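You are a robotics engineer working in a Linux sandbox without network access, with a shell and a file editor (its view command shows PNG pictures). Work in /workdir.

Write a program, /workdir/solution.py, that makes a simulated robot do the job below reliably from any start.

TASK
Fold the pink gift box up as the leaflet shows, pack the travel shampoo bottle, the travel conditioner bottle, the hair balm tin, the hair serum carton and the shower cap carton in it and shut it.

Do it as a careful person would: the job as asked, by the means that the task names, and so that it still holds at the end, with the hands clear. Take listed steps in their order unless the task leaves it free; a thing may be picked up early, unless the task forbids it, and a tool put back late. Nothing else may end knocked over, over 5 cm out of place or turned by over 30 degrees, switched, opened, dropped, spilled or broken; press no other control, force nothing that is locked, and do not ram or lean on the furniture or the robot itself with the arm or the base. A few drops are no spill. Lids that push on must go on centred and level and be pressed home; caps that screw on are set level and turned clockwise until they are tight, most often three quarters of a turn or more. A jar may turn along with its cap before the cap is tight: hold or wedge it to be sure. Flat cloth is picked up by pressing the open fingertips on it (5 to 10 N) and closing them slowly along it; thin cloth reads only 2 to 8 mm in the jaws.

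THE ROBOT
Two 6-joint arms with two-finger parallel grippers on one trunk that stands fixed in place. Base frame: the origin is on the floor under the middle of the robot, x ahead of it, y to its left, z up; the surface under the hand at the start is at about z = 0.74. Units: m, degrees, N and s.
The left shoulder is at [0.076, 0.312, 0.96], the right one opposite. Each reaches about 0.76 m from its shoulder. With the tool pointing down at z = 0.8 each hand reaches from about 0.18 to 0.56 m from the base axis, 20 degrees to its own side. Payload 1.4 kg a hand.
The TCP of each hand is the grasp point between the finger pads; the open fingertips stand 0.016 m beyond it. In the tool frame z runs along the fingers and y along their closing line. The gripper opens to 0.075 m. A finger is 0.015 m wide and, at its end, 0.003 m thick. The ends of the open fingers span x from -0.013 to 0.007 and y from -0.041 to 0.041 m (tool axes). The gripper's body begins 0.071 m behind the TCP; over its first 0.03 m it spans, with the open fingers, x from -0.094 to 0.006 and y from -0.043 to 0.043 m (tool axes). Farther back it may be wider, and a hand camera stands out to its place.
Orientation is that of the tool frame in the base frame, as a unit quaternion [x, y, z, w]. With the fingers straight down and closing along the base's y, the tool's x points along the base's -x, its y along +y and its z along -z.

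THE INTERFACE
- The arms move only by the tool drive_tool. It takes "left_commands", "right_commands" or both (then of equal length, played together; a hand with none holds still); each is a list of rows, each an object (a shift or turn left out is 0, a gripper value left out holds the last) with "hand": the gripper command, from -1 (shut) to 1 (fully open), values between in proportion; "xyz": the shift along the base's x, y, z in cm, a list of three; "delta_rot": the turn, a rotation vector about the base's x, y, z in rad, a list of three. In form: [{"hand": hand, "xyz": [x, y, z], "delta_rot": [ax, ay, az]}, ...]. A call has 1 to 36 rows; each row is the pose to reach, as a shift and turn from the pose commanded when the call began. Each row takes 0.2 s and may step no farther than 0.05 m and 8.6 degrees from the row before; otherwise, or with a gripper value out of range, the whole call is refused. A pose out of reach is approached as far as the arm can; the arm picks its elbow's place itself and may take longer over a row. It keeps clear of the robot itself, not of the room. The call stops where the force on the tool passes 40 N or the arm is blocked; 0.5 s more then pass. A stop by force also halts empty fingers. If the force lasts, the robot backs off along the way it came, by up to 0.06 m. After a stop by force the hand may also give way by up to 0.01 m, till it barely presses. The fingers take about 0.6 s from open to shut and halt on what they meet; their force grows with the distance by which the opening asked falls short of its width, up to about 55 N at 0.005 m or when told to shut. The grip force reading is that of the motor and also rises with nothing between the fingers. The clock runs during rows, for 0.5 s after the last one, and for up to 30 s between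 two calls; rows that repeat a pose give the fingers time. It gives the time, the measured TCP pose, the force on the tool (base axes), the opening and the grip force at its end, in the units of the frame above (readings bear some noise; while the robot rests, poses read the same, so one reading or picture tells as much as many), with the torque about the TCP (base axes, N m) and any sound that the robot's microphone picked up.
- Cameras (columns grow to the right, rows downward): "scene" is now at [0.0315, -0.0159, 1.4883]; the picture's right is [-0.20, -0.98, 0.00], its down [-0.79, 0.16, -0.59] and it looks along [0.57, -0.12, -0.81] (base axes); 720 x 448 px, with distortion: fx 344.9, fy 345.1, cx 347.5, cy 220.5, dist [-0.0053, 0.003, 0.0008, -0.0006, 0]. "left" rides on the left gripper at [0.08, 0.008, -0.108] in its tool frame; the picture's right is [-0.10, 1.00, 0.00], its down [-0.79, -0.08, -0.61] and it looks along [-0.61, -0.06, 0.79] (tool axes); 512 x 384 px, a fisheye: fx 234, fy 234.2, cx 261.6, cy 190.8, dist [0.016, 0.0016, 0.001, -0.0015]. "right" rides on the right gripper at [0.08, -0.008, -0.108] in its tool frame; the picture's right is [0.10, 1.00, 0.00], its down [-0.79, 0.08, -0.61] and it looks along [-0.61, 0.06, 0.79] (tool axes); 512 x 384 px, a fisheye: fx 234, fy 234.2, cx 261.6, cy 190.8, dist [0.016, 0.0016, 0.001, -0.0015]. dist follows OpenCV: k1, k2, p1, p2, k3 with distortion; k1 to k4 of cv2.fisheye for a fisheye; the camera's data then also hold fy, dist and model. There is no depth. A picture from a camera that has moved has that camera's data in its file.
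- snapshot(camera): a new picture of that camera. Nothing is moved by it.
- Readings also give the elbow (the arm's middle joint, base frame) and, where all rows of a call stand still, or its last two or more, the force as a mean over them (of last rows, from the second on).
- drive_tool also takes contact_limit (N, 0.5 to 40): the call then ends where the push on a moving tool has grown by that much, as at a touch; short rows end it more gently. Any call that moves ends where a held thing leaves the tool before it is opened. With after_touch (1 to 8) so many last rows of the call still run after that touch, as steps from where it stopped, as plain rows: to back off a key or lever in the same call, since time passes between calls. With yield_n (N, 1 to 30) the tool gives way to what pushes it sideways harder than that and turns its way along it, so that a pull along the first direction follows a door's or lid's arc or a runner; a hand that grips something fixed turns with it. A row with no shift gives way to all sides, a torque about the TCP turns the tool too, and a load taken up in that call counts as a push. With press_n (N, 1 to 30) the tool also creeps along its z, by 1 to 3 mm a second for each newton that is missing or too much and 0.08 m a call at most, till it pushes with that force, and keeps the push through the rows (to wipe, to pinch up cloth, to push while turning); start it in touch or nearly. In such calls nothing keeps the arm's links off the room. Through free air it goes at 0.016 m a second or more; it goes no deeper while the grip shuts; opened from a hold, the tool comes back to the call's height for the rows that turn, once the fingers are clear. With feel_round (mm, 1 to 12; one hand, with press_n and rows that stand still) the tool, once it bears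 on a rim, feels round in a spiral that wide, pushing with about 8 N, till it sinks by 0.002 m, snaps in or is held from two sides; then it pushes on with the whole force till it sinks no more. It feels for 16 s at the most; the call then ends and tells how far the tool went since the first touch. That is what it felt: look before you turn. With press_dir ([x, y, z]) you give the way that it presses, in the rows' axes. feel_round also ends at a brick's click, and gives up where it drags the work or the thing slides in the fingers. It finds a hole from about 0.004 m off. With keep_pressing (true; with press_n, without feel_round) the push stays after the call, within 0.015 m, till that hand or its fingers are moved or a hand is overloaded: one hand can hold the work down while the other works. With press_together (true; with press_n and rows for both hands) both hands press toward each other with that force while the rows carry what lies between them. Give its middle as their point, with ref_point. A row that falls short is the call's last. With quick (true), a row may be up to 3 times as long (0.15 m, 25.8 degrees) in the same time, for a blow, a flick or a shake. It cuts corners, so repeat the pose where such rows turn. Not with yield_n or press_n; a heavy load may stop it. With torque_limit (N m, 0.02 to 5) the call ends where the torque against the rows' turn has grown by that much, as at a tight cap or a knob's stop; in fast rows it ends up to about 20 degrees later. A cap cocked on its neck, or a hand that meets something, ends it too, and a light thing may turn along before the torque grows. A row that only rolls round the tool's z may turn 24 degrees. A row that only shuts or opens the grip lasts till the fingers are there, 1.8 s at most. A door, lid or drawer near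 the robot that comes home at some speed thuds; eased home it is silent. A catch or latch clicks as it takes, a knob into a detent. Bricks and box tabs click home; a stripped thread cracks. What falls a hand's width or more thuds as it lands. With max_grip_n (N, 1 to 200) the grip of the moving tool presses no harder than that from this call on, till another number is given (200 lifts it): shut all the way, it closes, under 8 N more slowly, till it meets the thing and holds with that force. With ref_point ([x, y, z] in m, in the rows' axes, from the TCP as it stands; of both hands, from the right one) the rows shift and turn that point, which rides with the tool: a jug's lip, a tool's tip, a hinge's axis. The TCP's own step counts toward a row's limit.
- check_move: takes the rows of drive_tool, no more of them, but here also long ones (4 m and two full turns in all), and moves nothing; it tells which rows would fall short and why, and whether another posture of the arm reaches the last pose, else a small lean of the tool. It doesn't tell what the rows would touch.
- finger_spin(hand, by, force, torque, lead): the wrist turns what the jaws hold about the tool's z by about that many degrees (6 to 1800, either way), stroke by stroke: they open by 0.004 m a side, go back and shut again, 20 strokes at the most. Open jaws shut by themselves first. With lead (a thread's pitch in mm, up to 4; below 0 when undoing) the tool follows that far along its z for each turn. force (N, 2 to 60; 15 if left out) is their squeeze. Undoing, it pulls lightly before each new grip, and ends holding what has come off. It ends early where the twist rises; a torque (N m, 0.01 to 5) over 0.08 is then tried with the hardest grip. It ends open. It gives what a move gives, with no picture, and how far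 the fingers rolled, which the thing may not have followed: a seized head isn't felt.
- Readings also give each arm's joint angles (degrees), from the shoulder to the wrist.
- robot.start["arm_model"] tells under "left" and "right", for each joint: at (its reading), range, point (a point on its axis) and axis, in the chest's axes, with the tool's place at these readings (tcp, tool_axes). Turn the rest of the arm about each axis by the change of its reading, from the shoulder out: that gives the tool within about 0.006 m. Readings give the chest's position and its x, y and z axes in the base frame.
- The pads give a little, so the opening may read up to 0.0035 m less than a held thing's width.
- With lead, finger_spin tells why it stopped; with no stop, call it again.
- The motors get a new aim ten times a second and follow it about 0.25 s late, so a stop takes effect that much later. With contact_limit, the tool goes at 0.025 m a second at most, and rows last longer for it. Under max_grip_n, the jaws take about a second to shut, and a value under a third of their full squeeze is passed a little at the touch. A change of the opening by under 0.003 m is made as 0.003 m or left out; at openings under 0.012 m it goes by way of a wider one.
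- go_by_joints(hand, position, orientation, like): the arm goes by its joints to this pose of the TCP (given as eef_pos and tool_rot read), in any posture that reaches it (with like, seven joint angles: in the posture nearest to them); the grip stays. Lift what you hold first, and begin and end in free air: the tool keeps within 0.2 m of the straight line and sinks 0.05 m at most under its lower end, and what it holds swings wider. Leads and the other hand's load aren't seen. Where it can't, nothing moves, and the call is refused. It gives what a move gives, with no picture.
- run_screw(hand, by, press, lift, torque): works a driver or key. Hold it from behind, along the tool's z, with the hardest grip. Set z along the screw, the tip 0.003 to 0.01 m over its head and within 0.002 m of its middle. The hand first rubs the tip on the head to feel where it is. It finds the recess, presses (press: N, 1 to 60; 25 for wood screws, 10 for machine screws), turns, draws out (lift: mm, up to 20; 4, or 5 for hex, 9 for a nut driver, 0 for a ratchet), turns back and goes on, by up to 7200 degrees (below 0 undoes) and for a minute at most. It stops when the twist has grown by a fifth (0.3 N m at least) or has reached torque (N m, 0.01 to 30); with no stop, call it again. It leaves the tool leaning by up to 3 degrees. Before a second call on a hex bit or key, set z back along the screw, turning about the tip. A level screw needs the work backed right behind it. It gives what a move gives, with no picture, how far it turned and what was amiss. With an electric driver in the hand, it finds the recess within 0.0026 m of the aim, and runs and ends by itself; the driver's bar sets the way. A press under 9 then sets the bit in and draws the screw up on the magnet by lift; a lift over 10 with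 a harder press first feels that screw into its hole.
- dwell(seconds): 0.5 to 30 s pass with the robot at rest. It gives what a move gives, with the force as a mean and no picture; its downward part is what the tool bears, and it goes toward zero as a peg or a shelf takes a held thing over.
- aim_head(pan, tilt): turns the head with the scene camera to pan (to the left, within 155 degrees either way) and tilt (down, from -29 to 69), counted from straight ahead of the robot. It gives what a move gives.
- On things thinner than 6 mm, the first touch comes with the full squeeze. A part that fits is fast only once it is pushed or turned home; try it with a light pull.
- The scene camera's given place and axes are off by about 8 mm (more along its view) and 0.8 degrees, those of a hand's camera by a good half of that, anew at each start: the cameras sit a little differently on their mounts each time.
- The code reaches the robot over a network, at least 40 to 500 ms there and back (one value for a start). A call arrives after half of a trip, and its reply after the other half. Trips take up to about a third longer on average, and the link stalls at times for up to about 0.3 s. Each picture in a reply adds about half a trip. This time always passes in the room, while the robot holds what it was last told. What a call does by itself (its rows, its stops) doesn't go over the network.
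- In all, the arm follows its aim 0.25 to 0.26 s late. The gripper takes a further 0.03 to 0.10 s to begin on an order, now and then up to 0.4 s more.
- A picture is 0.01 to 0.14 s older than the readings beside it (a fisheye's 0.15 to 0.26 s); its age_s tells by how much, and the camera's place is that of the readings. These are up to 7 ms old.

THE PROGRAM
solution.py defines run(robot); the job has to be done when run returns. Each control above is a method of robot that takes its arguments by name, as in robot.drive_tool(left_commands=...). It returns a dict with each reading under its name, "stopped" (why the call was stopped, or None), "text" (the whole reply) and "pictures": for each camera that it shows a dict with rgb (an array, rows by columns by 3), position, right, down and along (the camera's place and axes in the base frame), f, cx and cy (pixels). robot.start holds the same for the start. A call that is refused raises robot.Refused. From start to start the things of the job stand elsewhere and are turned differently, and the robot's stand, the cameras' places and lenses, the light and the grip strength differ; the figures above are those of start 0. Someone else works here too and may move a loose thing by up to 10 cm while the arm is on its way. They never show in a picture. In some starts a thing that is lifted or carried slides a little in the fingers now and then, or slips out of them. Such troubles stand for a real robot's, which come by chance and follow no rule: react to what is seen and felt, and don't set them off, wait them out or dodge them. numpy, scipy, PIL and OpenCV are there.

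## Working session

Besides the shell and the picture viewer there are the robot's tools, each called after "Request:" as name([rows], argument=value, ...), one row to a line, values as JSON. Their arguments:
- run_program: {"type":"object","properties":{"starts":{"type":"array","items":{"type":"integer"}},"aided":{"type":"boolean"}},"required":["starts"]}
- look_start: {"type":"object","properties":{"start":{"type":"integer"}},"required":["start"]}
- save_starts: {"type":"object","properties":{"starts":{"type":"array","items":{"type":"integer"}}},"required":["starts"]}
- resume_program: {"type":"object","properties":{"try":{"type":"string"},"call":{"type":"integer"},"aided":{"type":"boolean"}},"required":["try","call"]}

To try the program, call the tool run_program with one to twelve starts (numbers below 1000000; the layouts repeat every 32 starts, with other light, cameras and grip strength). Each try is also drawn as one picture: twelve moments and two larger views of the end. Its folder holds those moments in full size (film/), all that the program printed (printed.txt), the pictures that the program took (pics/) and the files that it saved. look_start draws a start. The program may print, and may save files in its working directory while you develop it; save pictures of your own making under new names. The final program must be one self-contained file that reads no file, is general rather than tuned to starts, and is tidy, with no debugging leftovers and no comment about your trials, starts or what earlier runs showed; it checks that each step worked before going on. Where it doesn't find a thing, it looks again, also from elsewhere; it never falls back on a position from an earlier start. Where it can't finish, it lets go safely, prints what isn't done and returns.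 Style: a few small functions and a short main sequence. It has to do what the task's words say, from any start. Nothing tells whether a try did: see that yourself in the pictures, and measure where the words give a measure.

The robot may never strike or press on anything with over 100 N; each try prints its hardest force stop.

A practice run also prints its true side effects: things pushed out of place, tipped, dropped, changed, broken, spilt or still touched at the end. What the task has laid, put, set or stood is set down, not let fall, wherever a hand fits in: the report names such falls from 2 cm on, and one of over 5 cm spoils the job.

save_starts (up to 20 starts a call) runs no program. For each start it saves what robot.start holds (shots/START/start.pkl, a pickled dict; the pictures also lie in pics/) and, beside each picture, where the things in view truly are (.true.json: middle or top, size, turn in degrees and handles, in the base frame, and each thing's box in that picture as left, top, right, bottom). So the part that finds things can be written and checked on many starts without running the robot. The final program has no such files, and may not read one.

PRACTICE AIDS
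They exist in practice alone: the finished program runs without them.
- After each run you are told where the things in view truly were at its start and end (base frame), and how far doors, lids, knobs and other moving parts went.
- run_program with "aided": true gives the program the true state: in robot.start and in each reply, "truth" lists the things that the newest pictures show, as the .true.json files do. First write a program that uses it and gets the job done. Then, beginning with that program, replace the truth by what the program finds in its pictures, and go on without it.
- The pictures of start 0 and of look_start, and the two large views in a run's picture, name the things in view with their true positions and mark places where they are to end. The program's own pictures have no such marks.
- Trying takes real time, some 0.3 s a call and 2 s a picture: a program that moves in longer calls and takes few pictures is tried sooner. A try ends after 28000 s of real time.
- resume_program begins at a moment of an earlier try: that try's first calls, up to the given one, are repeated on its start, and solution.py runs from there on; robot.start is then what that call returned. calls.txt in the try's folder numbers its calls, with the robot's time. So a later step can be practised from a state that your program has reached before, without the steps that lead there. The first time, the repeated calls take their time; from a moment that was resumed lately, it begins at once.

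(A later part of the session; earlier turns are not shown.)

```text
truly, at the end (base frame, m): pink gift box middle [0.407, 0.002, 0.741], turned 173.0 degrees; travel shampoo bottle middle [0.434, -0.053, 0.753], turned 173.0 degrees; pink gift box inside top [0.407, 0.0, 0.743], turned 173.0 degrees; travel conditioner bottle middle [0.438, -0.006, 0.753], turned 172.0 degrees; hair balm tin middle [0.355, -0.025, 0.753], turned -29.0 degrees; red switch cap middle [0.5, -0.685, 0.747], turned -90.0 degrees; copper heater coil middle [0.625, -0.685, 0.774], turned -90.0 degrees
truly, parts that move: pink gift box right front ear turns from 90 (shut) to 0 (open) degrees: -0 at the start, -20.4 to 154 on the way, 89.6 at the end; pink gift box right side turns from 90 (shut) to 0 (open) degrees: 0 at the start, -0.1 to 143.6 on the way, 89.5 at the end; pink gift box front wall turns from 90 (shut) to 0 (open) degrees: -0 at the start, -0.1 to 90.7 on the way, 89.5 at the end; pink gift box wall top turns from 90 (shut) to 0 (open) degrees: -0 at the start, -0 to 97.3 on the way, 79.9 at the end; pink gift box inner wall turns from 90 (shut) to 0 (open) degrees: -0 at the start, -0 to 109.8 on the way, 99.2 at the end; pink gift box right back ear turns from 90 (shut) to 0 (open) degrees: 0 at the start, -20.4 to 168.9 on the way, 89.6 at the end; pink gift box back wall turns from 90 (shut) to 0 (open) degrees: -0 at the start, -0.1 to 90.5 on the way, 89.9 at the end; pink gift box left front ear turns from 90 (shut) to 0 (open) degrees: -0 at the start, -12.7 to 151.2 on the way, 89.6 at the end

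start 98: the program ran to its end; ended at 1064 s after 471 calls; force stops 0; side effects: none; picture: runs/086_start98/film.png
truly, at the start (base frame, m): pink gift box middle [0.405, -0.216, 0.741], turned -142.0 degrees; travel shampoo bottle middle [0.409, 0.049, 0.75], turned -15.0 degrees; pink gift box inside top [0.406, -0.217, 0.743], turned -142.0 degrees; travel conditioner bottle middle [0.402, 0.155, 0.75], turned -165.0 degrees; hair balm tin middle [0.522, 0.046, 0.75], turned 54.0 degrees; hair serum carton middle [0.623, -0.026, 0.75], turned 170.0 degrees; shower cap carton middle [0.55, 0.176, 0.749], turned 145.0 degrees; pink gift box right front ear middle [0.244, -0.199, 0.741], turned to -0.0 degrees (shut 90.0, open 0.0); pink gift box front wall middle [0.336, -0.128, 0.741], turned to -0.0 degrees (shut 90.0, open 0.0); pink gift box wall top middle [0.319, -0.106, 0.741], turned to -0.0 degrees (shut 90.0, open 0.0); pink gift box inner wall middle [0.302, -0.084, 0.741], turned to 0.0 degrees (shut 90.0, open 0.0); pink gift box right side middle [0.313, -0.287, 0.741], turned to 0.0 degrees (shut 90.0, open 0.0); pink gift box left front ear middle [0.427, -0.055, 0.741], turned to -0.0 degrees (shut 90.0, open 0.0); pink gift box left side middle [0.496, -0.144, 0.741], turned to 0.0 degrees (shut 90.0, open 0.0); pink gift box right back ear middle [0.382, -0.374, 0.741], turned to 0.0 degrees (shut 90.0, open 0.0); pink gift box back wall middle [0.473, -0.303, 0.741], turned to -0.0 degrees (shut 90.0, open 0.0)
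truly, at the end (base frame, m): pink gift box middle [0.383, -0.007, 0.741], turned 175.0 degrees; travel shampoo bottle middle [0.404, -0.059, 0.753], turned -7.0 degrees; pink gift box inside top [0.383, -0.008, 0.743], turned 175.0 degrees; travel conditioner bottle middle [0.415, -0.012, 0.753], turned 175.0 degrees; hair balm tin middle [0.331, -0.033, 0.753], turned -25.0 degrees; hair serum carton middle [0.421, 0.035, 0.753], turned 175.0 degrees; shower cap carton middle [0.344, 0.037, 0.752], turned 174.0 degrees; red switch cap middle [0.45, -0.685, 0.747], turned -90.0 degrees; blue switch cap middle [0.42, -0.75, 0.747], turned -90.0 degrees; copper heater coil middle [0.575, -0.685, 0.774], turned -90.0 degrees; hairdryer fan motor middle [0.525, -0.765, 0.772], turned -90.0 degrees
truly, parts that move: pink gift box right front ear turns from 90 (shut) to 0 (open) degrees: -0 at the start, -19.7 to 153.2 on the way, 89.6 at the end; pink gift box front wall turns from 90 (shut) to 0 (open) degrees: -0 at the start, -0.1 to 90.7 on the way, 89.5 at the end; pink gift box wall top turns from 90 (shut) to 0 (open) degrees: -0 at the start, -0.2 to 97.4 on the way, 81.4 at the end; pink gift box inner wall turns from 90 (shut) to 0 (open) degrees: 0 at the start, 0 to 108.5 on the way, 97.6 at the end; pink gift box right side turns from 90 (shut) to 0 (open) degrees: 0 at the start, -0.1 to 143.4 on the way, 89.6 at the end; pink gift box left front ear turns from 90 (shut) to 0 (open) degrees: -0 at the start, -13.9 to 152.1 on the way, 89.6 at the end; pink gift box left side turns from 90 (shut) to 0 (open) degrees: 0 at the start, 0 to 142.8 on the way, 89.6 at the end; pink gift box right back ear turns from 90 (shut) to 0 (open) degrees: 0 at the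 start, -19.6 to 169.2 on the way, 89.9 at the end

start 99: the program ran to its end; ended at 942 s after 475 calls; force stops 0; side effects: none; picture: runs/086_start99/film.png
truly, at the start (base frame, m): pink gift box middle [0.466, -0.191, 0.741], turned -169.0 degrees; travel shampoo bottle middle [0.433, 0.159, 0.75], turned -39.0 degrees; pink gift box inside top [0.467, -0.192, 0.743], turned -169.0 degrees; travel conditioner bottle middle [0.256, 0.093, 0.75], turned -95.0 degrees; hair balm tin middle [0.319, 0.217, 0.75], turned -7.0 degrees; hair serum carton middle [0.606, 0.055, 0.75], turned -70.0 degrees; shower cap carton middle [0.56, 0.261, 0.749], turned 174.0 degrees; pink gift box right front ear middle [0.331, -0.103, 0.741], turned to -0.0 degrees (shut 90.0, open 0.0); pink gift box right side middle [0.352, -0.213, 0.741], turned to 0.0 degrees (shut 90.0, open 0.0); pink gift box front wall middle [0.445, -0.082, 0.741], turned to -0.0 degrees (shut 90.0, open 0.0); pink gift box wall top middle [0.439, -0.054, 0.741], turned to -0.0 degrees (shut 90.0, open 0.0); pink gift box inner wall middle [0.434, -0.027, 0.741], turned to -0.0 degrees (shut 90.0, open 0.0); pink gift box right back ear middle [0.374, -0.322, 0.741], turned to 0.0 degrees (shut 90.0, open 0.0); pink gift box back wall middle [0.488, -0.3, 0.741], turned to -0.0 degrees (shut 90.0, open 0.0); pink gift box left front ear middle [0.558, -0.058, 0.741], turned to -0.0 degrees (shut 90.0, open 0.0); pink gift box left side middle [0.58, -0.168, 0.741], turned to 0.0 degrees (shut 90.0, open 0.0)
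truly, at the end (base frame, m): pink gift box middle [0.413, -0.013, 0.741], turned 177.0 degrees; travel shampoo bottle middle [0.438, -0.061, 0.753], turned -2.0 degrees; pink gift box inside top [0.413, -0.014, 0.743], turned 177.0 degrees; travel conditioner bottle middle [0.441, -0.014, 0.753], turned -4.0 degrees; hair balm tin middle [0.362, -0.039, 0.753], turned 56.0 degrees; hair serum carton middle [0.446, 0.033, 0.753], turned -4.0 degrees; shower cap carton middle [0.366, 0.035, 0.752], turned 176.0 degrees; red switch cap middle [0.45, -0.585, 0.747], turned -90.0 degrees; blue switch cap middle [0.42, -0.65, 0.747], turned -90.0 degrees; hairdryer fan motor middle [0.525, -0.665, 0.772], turned -90.0 degrees; copper heater coil middle [0.575, -0.585, 0.774], turned -90.0 degrees; teal hairdryer housing middle [0.424, -0.811, 0.767], turned -86.0 degrees; pink gift box lid middle [0.406, -0.117, 0.859], turned to 50.9 degrees (shut 90.0, open 0.0); pink gift box right lid wing middle [0.324, -0.093, 0.859], turned to 99.1 degrees (shut 90.0, open 0.0); pink gift box lid flap middle [0.408, -0.084, 0.944], turned to 65.9 degrees (shut 90.0, open 0.0)
truly, parts that move: pink gift box right front ear turns from 90 (shut) to 0 (open) degrees: -0 at the start, -14.2 to 155.5 on the way, 89.6 at the end; pink gift box right side turns from 90 (shut) to 0 (open) degrees: 0 at the start, -0.1 to 141.4 on the way, 89.3 at the end; pink gift box front wall turns from 90 (shut) to 0 (open) degrees: -0 at the start, -0.1 to 90.7 on the way, 89.5 at the end; pink gift box wall top turns from 90 (shut) to 0 (open) degrees: -0 at the start, -0.3 to 96.8 on the way, 79.1 at the end; pink gift box inner wall turns from 90 (shut) to 0 (open) degrees: -0 at the start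, -0 to 108.2 on the way, 99.9 at the end; pink gift box right back ear turns from 90 (shut) to 0 (open) degrees: 0 at the start, -14.2 to 165 on the way, 89.2 at the end; pink gift box back wall turns from 90 (shut) to 0 (open) degrees: -0 at the start, -0.1 to 90.5 on the way, 87 at the end; pink gift box left front ear turns from 90 (shut) to 0 (open) degrees: -0 at the start, -6.7 to 153.4 on the way, 89.6 at the end
Stopped: the box could not be taken by its front. Not done: shut the lid

start 100: the program ran to its end; ended at 857 s after 431 calls; force stops 0; side effects: none; picture: runs/086_start100/film.png
truly, at the start (base frame, m): pink gift box middle [0.412, -0.222, 0.741], turned 160.0 degrees; travel shampoo bottle middle [0.323, 0.179, 0.75], turned -129.0 degrees; pink gift box inside top [0.412, -0.223, 0.743], turned 160.0 degrees; travel conditioner bottle middle [0.485, 0.041, 0.75], turned -62.0 degrees; hair balm tin middle [0.426, 0.2, 0.75], turned 29.0 degrees; hair serum carton middle [0.587, 0.077, 0.75], turned -118.0 degrees; shower cap carton middle [0.589, 0.204, 0.749], turned -88.0 degrees; pink gift box right side middle [0.303, -0.181, 0.741], turned to 0.0 degrees (shut 90.0, open 0.0); pink gift box right front ear middle [0.343, -0.076, 0.741], turned to -0.0 degrees (shut 90.0, open 0.0); pink gift box front wall middle [0.451, -0.117, 0.741], turned to -0.0 degrees (shut 90.0, open 0.0); pink gift box wall top middle [0.461, -0.091, 0.741], turned to -0.0 degrees (shut 90.0, open 0.0); pink gift box inner wall middle [0.47, -0.065, 0.741], turned to 0.0 degrees (shut 90.0, open 0.0); pink gift box right back ear middle [0.265, -0.285, 0.741], turned to 0.0 degrees (shut 90.0, open 0.0); pink gift box back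 wall middle [0.373, -0.326, 0.741], turned to -0.0 degrees (shut 90.0, open 0.0); pink gift box left side middle [0.521, -0.262, 0.741], turned to 0.0 degrees (shut 90.0, open 0.0); pink gift box left front ear middle [0.56, -0.157, 0.741], turned to -0.0 degrees (shut 90.0, open 0.0)
truly, at the end (base frame, m): pink gift box middle [0.399, -0.005, 0.741], turned 174.0 degrees; travel shampoo bottle middle [0.426, -0.058, 0.753], turned 174.0 degrees; pink gift box inside top [0.399, -0.006, 0.743], turned 174.0 degrees; travel conditioner bottle middle [0.427, -0.011, 0.753], turned -6.0 degrees; shower cap carton middle [0.357, 0.04, 0.752], turned -7.0 degrees; red switch cap middle [0.45, -0.635, 0.747], turned -90.0 degrees; blue switch cap middle [0.42, -0.7, 0.747], turned -90.0 degrees; hairdryer fan motor middle [0.525, -0.715, 0.772], turned -90.0 degrees; copper heater coil middle [0.575, -0.635, 0.774], turned -90.0 degrees; teal hairdryer housing middle [0.424, -0.861, 0.767], turned -86.0 degrees
truly, parts that move: pink gift box right side turns from 90 (shut) to 0 (open) degrees: 0 at the start, -0.1 to 143.4 on the way, 89.8 at the end; pink gift box right front ear turns from 90 (shut) to 0 (open) degrees: -0 at the start, -19.7 to 157.6 on the way, 89.6 at the end; pink gift box front wall turns from 90 (shut) to 0 (open) degrees: -0 at the start, -0 to 90.8 on the way, 89.5 at the end; pink gift box wall top turns from 90 (shut) to 0 (open) degrees: -0 at the start, -0.2 to 97.4 on the way, 80.3 at the end; pink gift box inner wall turns from 90 (shut) to 0 (open) degrees: 0 at the start, 0 to 108.1 on the way, 98.7 at the end; pink gift box right back ear turns from 90 (shut) to 0 (open) degrees: 0 at the start, -19.6 to 168.5 on the way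, 89.4 at the end; pink gift box back wall turns from 90 (shut) to 0 (open) degrees: -0 at the start, -2 to 90.6 on the way, 87.6 at the end; pink gift box left side turns from 90 (shut) to 0 (open) degrees: 0 at the start, 0 to 142.5 on the way, 89.6 at the end

start 101: the program ran to its end; ended at 863 s after 447 calls; force stops 0; side effects: none; picture: runs/086_start101/film.png
truly, at the start (base frame, m): pink gift box middle [0.428, -0.12, 0.741], turned 155.0 degrees; travel shampoo bottle middle [0.525, 0.15, 0.75], turned 101.0 degrees; pink gift box inside top [0.427, -0.121, 0.743], turned 155.0 degrees; travel conditioner bottle middle [0.281, 0.181, 0.75], turned 168.0 degrees; hair balm tin middle [0.596, 0.313, 0.75], turned -132.0 degrees; hair serum carton middle [0.614, 0.111, 0.75], turned 29.0 degrees; shower cap carton middle [0.422, 0.267, 0.749], turned -170.0 degrees; pink gift box right side middle [0.323, -0.07, 0.741], turned to 0.0 degrees (shut 90.0, open 0.0); pink gift box right front ear middle [0.371, 0.032, 0.741], turned to -0.0 degrees (shut 90.0, open 0.0); pink gift box right back ear middle [0.275, -0.17, 0.741], turned to 0.0 degrees (shut 90.0, open 0.0); pink gift box front wall middle [0.475, -0.019, 0.741], turned to -0.0 degrees (shut 90.0, open 0.0); pink gift box back wall middle [0.38, -0.22, 0.741], turned to -0.0 degrees (shut 90.0, open 0.0); pink gift box wall top middle [0.487, 0.006, 0.741], turned to -0.0 degrees (shut 90.0, open 0.0); pink gift box right lid wing middle [0.237, -0.273, 0.741], turned to 0.0 degrees (shut 90.0, open 0.0); pink gift box inner wall middle [0.499, 0.031, 0.741], turned to -0.0 degrees (shut 90.0, open 0.0); pink gift box lid middle [0.334, -0.316, 0.741], turned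 to 0.0 degrees (shut 90.0, open 0.0)
truly, at the end (base frame, m): pink gift box middle [0.388, -0.006, 0.741], turned 176.0 degrees; travel shampoo bottle middle [0.415, -0.059, 0.753], turned 177.0 degrees; pink gift box inside top [0.388, -0.008, 0.743], turned 176.0 degrees; travel conditioner bottle middle [0.419, -0.012, 0.753], turned 177.0 degrees; hair balm tin middle [0.339, -0.034, 0.753], turned -129.0 degrees; hair serum carton middle [0.422, 0.037, 0.753], turned -3.0 degrees; shower cap carton middle [0.345, 0.033, 0.752], turned 176.0 degrees; blue switch cap middle [0.42, -0.6, 0.747], turned -90.0 degrees; red switch cap middle [0.45, -0.535, 0.747], turned -90.0 degrees; hairdryer fan motor middle [0.525, -0.615, 0.772], turned -90.0 degrees; teal hairdryer housing middle [0.424, -0.761, 0.767], turned -86.0 degrees; copper heater coil middle [0.575, -0.535, 0.774], turned -90.0 degrees; white lint filter middle [0.625, -0.615, 0.751], turned -90.0 degrees
truly, parts that move: pink gift box right side turns from 90 (shut) to 0 (open) degrees: 0 at the start, -0.1 to 142.6 on the way, 89.5 at the end; pink gift box right front ear turns from 90 (shut) to 0 (open) degrees: -0 at the start, -17.5 to 157.2 on the way, 89.6 at the end; pink gift box right back ear turns from 90 (shut) to 0 (open) degrees: 0 at the start, -17.5 to 166 on the way, 90.2 at the end; pink gift box front wall turns from 90 (shut) to 0 (open) degrees: -0 at the start, -0.1 to 90.9 on the way, 89.5 at the end; pink gift box back wall turns from 90 (shut) to 0 (open) degrees: -0 at the start, -0.3 to 90.5 on the way, 88.5 at the end; pink gift box wall top turns from 90 (shut) to 0 (open) degrees: -0 at the start, -0 to 97.4 on the way, 79.8 at the end; pink gift box right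 lid wing turns from 90 (shut) to 0 (open) degrees: 0 at the start, 0 to 172 on the way, 99 at the end; pink gift box inner wall turns from 90 (shut) to 0 (open) degrees: -0 at the start, -0 to 106.8 on the way, 99.2 at the end

start 102: the program ran to its end; ended at 827 s after 408 calls; force stops 0; side effects: none; picture: runs/086_start102/film.png
truly, at the start (base frame, m): pink gift box middle [0.472, -0.173, 0.741], turned 157.0 degrees; travel shampoo bottle middle [0.316, 0.091, 0.75], turned -132.0 degrees; pink gift box inside top [0.471, -0.175, 0.743], turned 157.0 degrees; travel conditioner bottle middle [0.451, 0.174, 0.75], turned 110.0 degrees; hair balm tin middle [0.561, 0.075, 0.75], turned -35.0 degrees; hair serum carton middle [0.532, 0.241, 0.75], turned -124.0 degrees; shower cap carton middle [0.342, 0.203, 0.749], turned 4.0 degrees; pink gift box right side middle [0.365, -0.127, 0.741], turned to 0.0 degrees (shut 90.0, open 0.0); pink gift box right front ear middle [0.41, -0.024, 0.741], turned to -0.0 degrees (shut 90.0, open 0.0); pink gift box right back ear middle [0.321, -0.229, 0.741], turned to 0.0 degrees (shut 90.0, open 0.0); pink gift box front wall middle [0.516, -0.071, 0.741], turned to -0.0 degrees (shut 90.0, open 0.0); pink gift box back wall middle [0.428, -0.275, 0.741], turned to -0.0 degrees (shut 90.0, open 0.0); pink gift box wall top middle [0.527, -0.046, 0.741], turned to -0.0 degrees (shut 90.0, open 0.0); pink gift box right lid wing middle [0.287, -0.334, 0.741], turned to 0.0 degrees (shut 90.0, open 0.0); pink gift box inner wall middle [0.538, -0.02, 0.741], turned to 0.0 degrees (shut 90.0, open 0.0); pink gift box lid middle [0.386, -0.373, 0.741], turned to 0.0 degrees (shut 90.0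, open 0.0)
truly, at the end (base frame, m): pink gift box middle [0.41, 0.01, 0.741], turned 177.0 degrees; pink gift box inside top [0.41, 0.008, 0.743], turned 177.0 degrees; hair serum carton middle [0.444, 0.054, 0.753], turned 177.0 degrees; red switch cap middle [0.45, -0.585, 0.747], turned -90.0 degrees; blue switch cap middle [0.42, -0.65, 0.747], turned -90.0 degrees; hairdryer fan motor middle [0.525, -0.665, 0.772], turned -90.0 degrees; copper heater coil middle [0.575, -0.585, 0.774], turned -90.0 degrees; teal hairdryer housing middle [0.424, -0.811, 0.767], turned -86.0 degrees
truly, parts that move: pink gift box right side turns from 90 (shut) to 0 (open) degrees: 0 at the start, -0.1 to 141.5 on the way, 89.6 at the end; pink gift box right front ear turns from 90 (shut) to 0 (open) degrees: -0 at the start, -14.5 to 155.9 on the way, 89.6 at the end; pink gift box right back ear turns from 90 (shut) to 0 (open) degrees: 0 at the start, -14.5 to 165.2 on the way, 90.3 at the end; pink gift box front wall turns from 90 (shut) to 0 (open) degrees: -0 at the start, -0.1 to 90.7 on the way, 89.5 at the end; pink gift box back wall turns from 90 (shut) to 0 (open) degrees: -0 at the start, -0.1 to 90.5 on the way, 88 at the end; pink gift box wall top turns from 90 (shut) to 0 (open) degrees: -0 at the start, -0.5 to 94.3 on the way, 80.2 at the end; pink gift box right lid wing turns from 90 (shut) to 0 (open) degrees: 0 at the start, 0 to 172 on the way, 98.9 at the end; pink gift box inner wall turns from 90 (shut) to 0 (open) degrees: 0 at the start, 0 to 108.8 on the way, 98.8 at the end

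start 103: the program ran to its end; ended at 880 s after 432 calls; force stops 0; side effects: none; picture: runs/086_start103/film.png
truly, at the start (base frame, m): pink gift box middle [0.495, -0.25, 0.741], turned -155.0 degrees; travel shampoo bottle middle [0.565, 0.136, 0.75], turned -31.0 degrees; pink gift box inside top [0.496, -0.252, 0.743], turned -155.0 degrees; travel conditioner bottle middle [0.616, 0.243, 0.75], turned -167.0 degrees; hair balm tin middle [0.43, 0.162, 0.75], turned 21.0 degrees; hair serum carton middle [0.682, 0.062, 0.75], turned 117.0 degrees; shower cap carton middle [0.575, -0.006, 0.749], turned 136.0 degrees; pink gift box right front ear middle [0.342, -0.198, 0.741], turned to -0.0 degrees (shut 90.0, open 0.0); pink gift box wall top middle [0.436, -0.124, 0.741], turned to -0.0 degrees (shut 90.0, open 0.0); pink gift box front wall middle [0.448, -0.149, 0.741], turned to -0.0 degrees (shut 90.0, open 0.0); pink gift box inner wall middle [0.424, -0.099, 0.741], turned to -0.0 degrees (shut 90.0, open 0.0); pink gift box right side middle [0.39, -0.299, 0.741], turned to 0.0 degrees (shut 90.0, open 0.0); pink gift box left front ear middle [0.552, -0.099, 0.741], turned to -0.0 degrees (shut 90.0, open 0.0); pink gift box right back ear middle [0.437, -0.4, 0.741], turned to 0.0 degrees (shut 90.0, open 0.0); pink gift box left side middle [0.6, -0.201, 0.741], turned to 0.0 degrees (shut 90.0, open 0.0); pink gift box back wall middle [0.542, -0.351, 0.741], turned to -0.0 degrees (shut 90.0, open 0.0)
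truly, at the end (base frame, m): pink gift box middle [0.383, 0.001, 0.741], turned 174.0 degrees; travel shampoo bottle middle [0.407, -0.053, 0.753], turned -5.0 degrees; pink gift box inside top [0.383, -0.001, 0.743], turned 174.0 degrees; travel conditioner bottle middle [0.41, -0.005, 0.753], turned 173.0 degrees; hair balm tin middle [0.332, -0.027, 0.753], turned 90.0 degrees; hair serum carton middle [0.419, 0.042, 0.753], turned 174.0 degrees; shower cap carton middle [0.343, 0.046, 0.752], turned 175.0 degrees; red switch cap middle [0.5, -0.635, 0.747], turned -90.0 degrees; blue switch cap middle [0.47, -0.7, 0.747], turned -90.0 degrees; hairdryer fan motor middle [0.575, -0.715, 0.772], turned -90.0 degrees; copper heater coil middle [0.625, -0.635, 0.774], turned -90.0 degrees
truly, parts that move: pink gift box right front ear turns from 90 (shut) to 0 (open) degrees: -0 at the start, -10.9 to 159.9 on the way, 89.6 at the end; pink gift box wall top turns from 90 (shut) to 0 (open) degrees: -0 at the start, -0.2 to 98 on the way, 80 at the end; pink gift box front wall turns from 90 (shut) to 0 (open) degrees: -0 at the start, -0.2 to 90.8 on the way, 89.5 at the end; pink gift box inner wall turns from 90 (shut) to 0 (open) degrees: -0 at the start, -0 to 108.5 on the way, 99.1 at the end; pink gift box right side turns from 90 (shut) to 0 (open) degrees: 0 at the start, -0.2 to 141.4 on the way, 89.7 at the end; pink gift box left front ear turns from 90 (shut) to 0 (open) degrees: -0 at the start, -10.2 to 150.6 on the way, 89.6 at the end; pink gift box right back ear turns from 90 (shut) to 0 (open) degrees: 0 at the start, -11.2 to 167 on the way, 89.5 at the end; pink gift box left side turns from 90 (shut) to 0 (open) degrees: 0 at the start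, 0 to 141.1 on the way, 89.6 at the end

start 104: the program ran to its end; ended at 864 s after 439 calls; force stops 0; side effects: none; picture: runs/086_start104/film.png
truly, at the start (base frame, m): pink gift box middle [0.465, -0.19, 0.741], turned -168.0 degrees; travel shampoo bottle middle [0.543, 0.07, 0.75], turned -33.0 degrees; pink gift box inside top [0.465, -0.192, 0.743], turned -168.0 degrees; travel conditioner bottle middle [0.388, 0.108, 0.75], turned 5.0 degrees; hair balm tin middle [0.374, 0.209, 0.75], turned -166.0 degrees; hair serum carton middle [0.67, 0.049, 0.75], turned 102.0 degrees; shower cap carton middle [0.593, 0.213, 0.749], turned 61.0 degrees; pink gift box right front ear middle [0.328, -0.104, 0.741], turned to -0.0 degrees (shut 90.0, open 0.0); pink gift box right side middle [0.351, -0.214, 0.741], turned to 0.0 degrees (shut 90.0, open 0.0); pink gift box inner wall middle [0.43, -0.027, 0.741], turned to 0.0 degrees (shut 90.0, open 0.0); pink gift box wall top middle [0.436, -0.054, 0.741], turned to -0.0 degrees (shut 90.0, open 0.0); pink gift box front wall middle [0.442, -0.081, 0.741], turned to -0.0 degrees (shut 90.0, open 0.0); pink gift box right back ear middle [0.374, -0.323, 0.741], turned to 0.0 degrees (shut 90.0, open 0.0); pink gift box left front ear middle [0.555, -0.056, 0.741], turned to -0.0 degrees (shut 90.0, open 0.0); pink gift box back wall middle [0.488, -0.299, 0.741], turned to -0.0 degrees (shut 90.0, open 0.0); pink gift box left side middle [0.578, -0.166, 0.741], turned to 0.0 degrees (shut 90.0, open 0.0)
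truly, at the end (base frame, m): pink gift box middle [0.4, -0.006, 0.741], turned 176.0 degrees; travel shampoo bottle middle [0.428, -0.059, 0.753], turned -4.0 degrees; pink gift box inside top [0.4, -0.007, 0.743], turned 176.0 degrees; travel conditioner bottle middle [0.431, -0.01, 0.753], turned -4.0 degrees; hair balm tin middle [0.351, -0.033, 0.753], turned -166.0 degrees; hair serum carton middle [0.437, 0.036, 0.753], turned 177.0 degrees; shower cap carton middle [0.359, 0.037, 0.752], turned -4.0 degrees; red switch cap middle [0.5, -0.635, 0.747], turned -90.0 degrees; blue switch cap middle [0.47, -0.7, 0.747], turned -90.0 degrees; hairdryer fan motor middle [0.575, -0.715, 0.772], turned -90.0 degrees; copper heater coil middle [0.625, -0.635, 0.774], turned -90.0 degrees
truly, parts that move: pink gift box right front ear turns from 90 (shut) to 0 (open) degrees: -0 at the start, -18.3 to 154.5 on the way, 89.6 at the end; pink gift box right side turns from 90 (shut) to 0 (open) degrees: 0 at the start, -0.1 to 142.9 on the way, 89.7 at the end; pink gift box inner wall turns from 90 (shut) to 0 (open) degrees: 0 at the start, 0 to 109.1 on the way, 98.4 at the end; pink gift box wall top turns from 90 (shut) to 0 (open) degrees: -0 at the start, -0.3 to 97.9 on the way, 80.6 at the end; pink gift box front wall turns from 90 (shut) to 0 (open) degrees: -0 at the start, -0.1 to 90.8 on the way, 89.5 at the end; pink gift box right back ear turns from 90 (shut) to 0 (open) degrees: 0 at the start, -18.3 to 168.9 on the way, 89.4 at the end; pink gift box left front ear turns from 90 (shut) to 0 (open) degrees: -0 at the start, -6.8 to 150.8 on the way, 89.6 at the end; pink gift box back wall turns from 90 (shut) to 0 (open) degrees: -0 at the start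, -0.2 to 90.5 on the way, 87.6 at the end

start 105: the program ran to its end; ended at 896 s after 420 calls; force stops 0; side effects: none; picture: runs/086_start105/film.png
truly, at the start (base frame, m): pink gift box middle [0.459, -0.259, 0.741], turned 171.0 degrees; travel shampoo bottle middle [0.476, 0.023, 0.75], turned 14.0 degrees; pink gift box inside top [0.459, -0.26, 0.743], turned 171.0 degrees; travel conditioner bottle middle [0.289, 0.045, 0.75], turned -62.0 degrees; hair balm tin middle [0.377, 0.112, 0.75], turned 84.0 degrees; hair serum carton middle [0.5, 0.225, 0.75], turned -154.0 degrees; shower cap carton middle [0.626, 0.143, 0.749], turned -52.0 degrees; pink gift box right front ear middle [0.362, -0.129, 0.741], turned to -0.0 degrees (shut 90.0, open 0.0); pink gift box right side middle [0.344, -0.24, 0.741], turned to 0.0 degrees (shut 90.0, open 0.0); pink gift box wall top middle [0.481, -0.121, 0.741], turned to -0.0 degrees (shut 90.0, open 0.0); pink gift box inner wall middle [0.485, -0.094, 0.741], turned to -0.0 degrees (shut 90.0, open 0.0); pink gift box front wall middle [0.477, -0.149, 0.741], turned to -0.0 degrees (shut 90.0, open 0.0); pink gift box right back ear middle [0.327, -0.349, 0.741], turned to 0.0 degrees (shut 90.0, open 0.0); pink gift box back wall middle [0.441, -0.368, 0.741], turned to -0.0 degrees (shut 90.0, open 0.0); pink gift box left front ear middle [0.591, -0.166, 0.741], turned to -0.0 degrees (shut 90.0, open 0.0); pink gift box left side middle [0.573, -0.277, 0.741], turned to 0.0 degrees (shut 90.0, open 0.0)
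truly, at the end (base frame, m): pink gift box middle [0.405, -0.011, 0.741], turned 173.0 degrees; travel shampoo bottle middle [0.431, -0.067, 0.753], turned -6.0 degrees; pink gift box inside top [0.405, -0.013, 0.743], turned 173.0 degrees; travel conditioner bottle middle [0.435, -0.017, 0.753], turned -6.0 degrees; hair serum carton middle [0.445, 0.032, 0.753], turned 174.0 degrees; shower cap carton middle [0.367, 0.035, 0.752], turned -6.0 degrees; red switch cap middle [0.45, -0.685, 0.747], turned -90.0 degrees; blue switch cap middle [0.42, -0.75, 0.747], turned -90.0 degrees; copper heater coil middle [0.575, -0.685, 0.774], turned -90.0 degrees; hairdryer fan motor middle [0.525, -0.765, 0.772], turned -90.0 degrees
truly, parts that move: pink gift box right front ear turns from 90 (shut) to 0 (open) degrees: -0 at the start, -17 to 155 on the way, 89.6 at the end; pink gift box right side turns from 90 (shut) to 0 (open) degrees: 0 at the start, -0.1 to 142.3 on the way, 89.6 at the end; pink gift box wall top turns from 90 (shut) to 0 (open) degrees: -0 at the start, -0.2 to 93.6 on the way, 80.1 at the end; pink gift box inner wall turns from 90 (shut) to 0 (open) degrees: -0 at the start, -0 to 106.2 on the way, 98.9 at the end; pink gift box front wall turns from 90 (shut) to 0 (open) degrees: -0 at the start, -0 to 90.9 on the way, 89.5 at the end; pink gift box right back ear turns from 90 (shut) to 0 (open) degrees: 0 at the start, -16.9 to 166.3 on the way, 91 at the end; pink gift box back wall turns from 90 (shut) to 0 (open) degrees: -0 at the start, -2 to 90.6 on the way, 87.7 at the end; pink gift box left front ear turns from 90 (shut) to 0 (open) degrees: -0 at the start, -14.4 to 152.5 on the way, 89.6 at the end
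```

```bash
cd /workdir; ls; ls runs/086_start99; cat runs/086_start99/printed.txt; tail -60 runs/086_start99/calls.txt
```

```text
__pycache__
body_exp.py
boxm.py
caldata.py
cam.py
dev.py
drymod.py
ev
kin.py
lg
log.txt
mk
mock.py
mock_more.py
mot.py
old
opt.py
pics
runs
sheet.py
shots
show
sm
solution.py
src
start0
tab.py
tmp
calls.txt
film
film.png
pics
printed.txt
solution.py
Stopped: the box could not be taken by its front. Not done: shut the lid
416 861.1 s drive_tool
417 862.5 s drive_tool
418 863.9 s drive_tool
419 864.8 s drive_tool
420 865.8 s drive_tool
421 866.7 s drive_tool
422 867.6 s drive_tool
423 869.1 s drive_tool
424 871.3 s drive_tool
425 873.2 s drive_tool
426 875.8 s drive_tool
427 876.7 s drive_tool
428 878.0 s drive_tool
429 879.3 s drive_tool
430 882.3 s drive_tool
431 884.8 s drive_tool
432 885.0 s snapshot
433 888.4 s snapshot
434 892.1 s drive_tool
435 892.3 s snapshot
436 893.7 s drive_tool
437 893.9 s snapshot
438 896.5 s drive_tool
439 897.9 s drive_tool
440 899.0 s drive_tool
441 899.2 s snapshot
442 900.8 s drive_tool
443 902.1 s drive_tool
444 903.2 s drive_tool
445 904.5 s drive_tool
446 904.7 s snapshot
447 907.2 s drive_tool
448 908.5 s drive_tool
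449 909.6 s drive_tool
450 909.7 s snapshot
451 911.4 s drive_tool
452 912.7 s drive_tool
453 913.7 s drive_tool
454 915.1 s drive_tool
455 915.3 s snapshot
456 917.8 s drive_tool
457 919.1 s drive_tool
458 920.1 s drive_tool
459 920.3 s snapshot
460 922.0 s drive_tool
461 923.2 s drive_tool
462 924.3 s drive_tool
463 925.7 s drive_tool
464 925.9 s snapshot
465 928.4 s drive_tool
466 929.6 s drive_tool
467 930.7 s drive_tool
468 930.9 s snapshot
469 932.6 s drive_tool
470 934.2 s drive_tool
471 935.3 s drive_tool
472 936.2 s drive_tool
473 937.5 s drive_tool
474 938.8 s drive_tool
475 941.5 s drive_tool
```

```bash
cd /workdir; cat src/g_shut.py
```

```text
# ---------------------------------------------------------------- shutting

def straddle(back, lid, lean, grip, force=(0, 0), down_by=.022):
    """The right hand's rear finger behind the lid's end and its front finger over the flap."""
    corner, _, ahead = on_lid(back, lid, LID + HALF)
    axes = down(180, -110 * max(corner[2] - .03, 0) - 8 * (back + lid > 100), lean)
    tip = corner + down_by * (-ahead if back + lid > 90 + lean else axes[:, 2])
    return touching(tip + .06 * X, -jaw(axes, Y) * grip / 2, axes, grip, V(0, *force))


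def vee(lid, flap, push=0, press=0, up=0, radius=.026, wider=0):
    """The left hand's upper fingertip on the lid and its lower one on the flap."""
    corner, inward, ahead = on_lid(90, lid, LID)
    angle = 90 + lid + flap
    into = V(0, sin(angle), cos(angle))
    upper, lower = corner - .05 * ahead, corner + HALF * (inward - into) + radius * V(0, -cos(angle), sin(angle))
    across = (lower - upper) * (1 + wider / norm(lower - upper))
    axes = down(180, 0, heading((across[1], -across[2]))) @ Ry(-20)
    return at(upper + across / 2 + (-.05, 0, up), axes, norm(across), push * into - press * Z,
              np.cross(across / 2, push * into + press * Z))


def backstop(push=0, gap=0, up=0):
    """The right hand's shut fingers behind the back wall."""
    return at(V(-.05, BACK_Y - .005 - gap, .036 + up), down(180, 0, -22), 0, push * Y)


def lift_lid(rig):
    """Tip the box to get a finger under the lid that lies flat, and raise it."""
    first = straddle(8, 4, -42, OPEN)
    rig.travel('right', shifted(first, V(0, -.045, .08)))
    rig.move(left=[holding(rig), holding(rig, pitch=-8, up=.002)],
             right=[shifted(first, V(0, -.045, 0)), shifted(first, V(0, -.02, -.005))])
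    rig.move(step=.012, right=[straddle(8, 4, -42, OPEN, (1, 0))])
    rig.move(left=[holding(rig), holding(rig, (0, -1, -12))], right=[straddle(8, 4, -42, OPEN, (1.5, .5))])
    rig.move(step=.025, right=[straddle(30, 10, -42, OPEN, (1.5, .5)), straddle(55, 16, -45, OPEN, (1.2, .3))])


def swing_lid_over(rig):
    """Bring the lid over till the flap hangs just over the front wall. False if it is held up on the way."""
    take(rig, 'front', PACKING_PLACE)
    if rig.folds['back'] + rig.folds['lid'] < 20:
        lift_lid(rig)
    else:
        locate(rig, 'back', 'lid')
        behind = straddle(rig.folds['back'] - 5, rig.folds['lid'], -45, OPEN)
        rig.travel('right', shifted(behind, -.05 * behind.axes[:, 2]), clear=.2)
        rig.move(step=.02, right=[behind])
    rig.move(step=.025, right=[straddle(72, 20, -52, OPEN, (1, 0)), straddle(84, 20, -55, OPEN, (1.2, 0))])
    rig.move(step=.015, right=[straddle(84, 20, -55, grip, (1.2, 0)) for grip in (.065, .055, .045, .036)]
             + [straddle(87, 21, -30, .036, (1, -3.5))])
    release(rig)
    rig.move(left=[at(V(-.04, .19, .13), down(180, -15, 20), OPEN)])
    for stage in ((32, -24, .036, (.7, -2.5)), (45, -22, .04, (.5, -2)), (58, -25, .04, (0, -2)),
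                  (68, -52, .03, (0, -1.5), .03)):
        rig.move(step=.012, right=[straddle(90, *stage)])
        if strayed(rig, 'right', .03):
            rig.move(step=.015, right=[straddle(88, 24, -30, .04, (.5, -2)), straddle(80, 20, -52, OPEN),
                                       straddle(48, 16, -45, OPEN), straddle(48, 16, -45, OPEN, down_by=-.03)])
            return False
    rig.folds.update(back=90, lid=68)
    return locate(rig)


def lead_flap_in(rig, first):
    """Push the flap in with the lid at the first angle, then lower the lid. False if the flap catches on the wall."""
    more = 0
    for lid, flap, push in ((first, 80, 2), (first, 95, 3.3), (first + 1, 106, 4.2),
                            (71, 106, 4.2), (74, 106, 4.2), (77, 106, 4.2), (80, 104, 4)):
        waypoint = vee(lid, flap, push + more, 2 * (flap > 90))
        rig.move(step=.008, left=[waypoint], right=[backstop(-waypoint.force[1])])
        beyond = rig.lag('right')[1] - rig.lag('left')[1]
        if lid > 70 and (beyond < .002 or rig.lag('left')[2] > .01):
            rig.move(step=.01, left=[vee(lid - 3, 85, 1), vee(first - 3, 66)], right=[backstop(1)])
            return False
        more = np.clip(more - 120 * (beyond - .006), -2, 2.5)
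    return True


def tuck_flap(rig):
    """Hold the flap in while the lid goes down, and press the lid home. False if it would not go home."""
    def on_top(lid, press):
        axes = down(180, -13, -10)
        return touching(on_lid(90, lid, LID - .05)[0] - .05 * X, -.03 * jaw(axes, Y), axes, .06, -press * Z)

    rig.move(step=.02, left=[vee(66, 65, up=.04), vee(66, 65, up=.008), vee(68, 66, 1, 1)])
    rig.move(step=.03, right=[at(rig.pose('right')[0] + (0, -.02, .025)), backstop(0, .03, .07), backstop(0, .015),
                              backstop(1)])
    if not any(lead_flap_in(rig, lid) for lid in (67, 64, 61)):
        return False
    rig.move(step=.008, left=[vee(80, 98, 2, 3), vee(80, 94, 0, 3, radius=.02, wider=.008)],
             right=[backstop(2), backstop(1)])
    rig.move(step=.008, left=[on_top(81, 4), on_top(85, 6), on_top(90, 8)])
    rig.move(hold=5, left=[on_top(90, 11)], right=[backstop(3)])
    home = rig.lag('left')[2] < .004
    rig.move(step=.008, left=[on_top(90, 0), on_top(80, 0), on_top(68, 0)], right=[backstop(), backstop(0, .02)])
    return home


def shut(rig):
    """Shut the box. True if, with the hands away, it has the shut box's outline and no item shows."""
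    tucked = swing_lid_over(rig) and tuck_flap(rig)
    stand_back(rig)
    ajar = [dict(back=back, lid=lid, flap=65)
            for back, lid in ((4, 4), (20, 15), (15, 35), (35, 20), (55, 20), (55, 35), (55, 50), (55, 65))]
    if tucked and not find_items(rig.view(), rig.box[:2], .1):
        return recognise(rig, dict(back=90, lid=90, flap=90), *ajar) == 0
    recognise(rig, *ajar)
    return False
```

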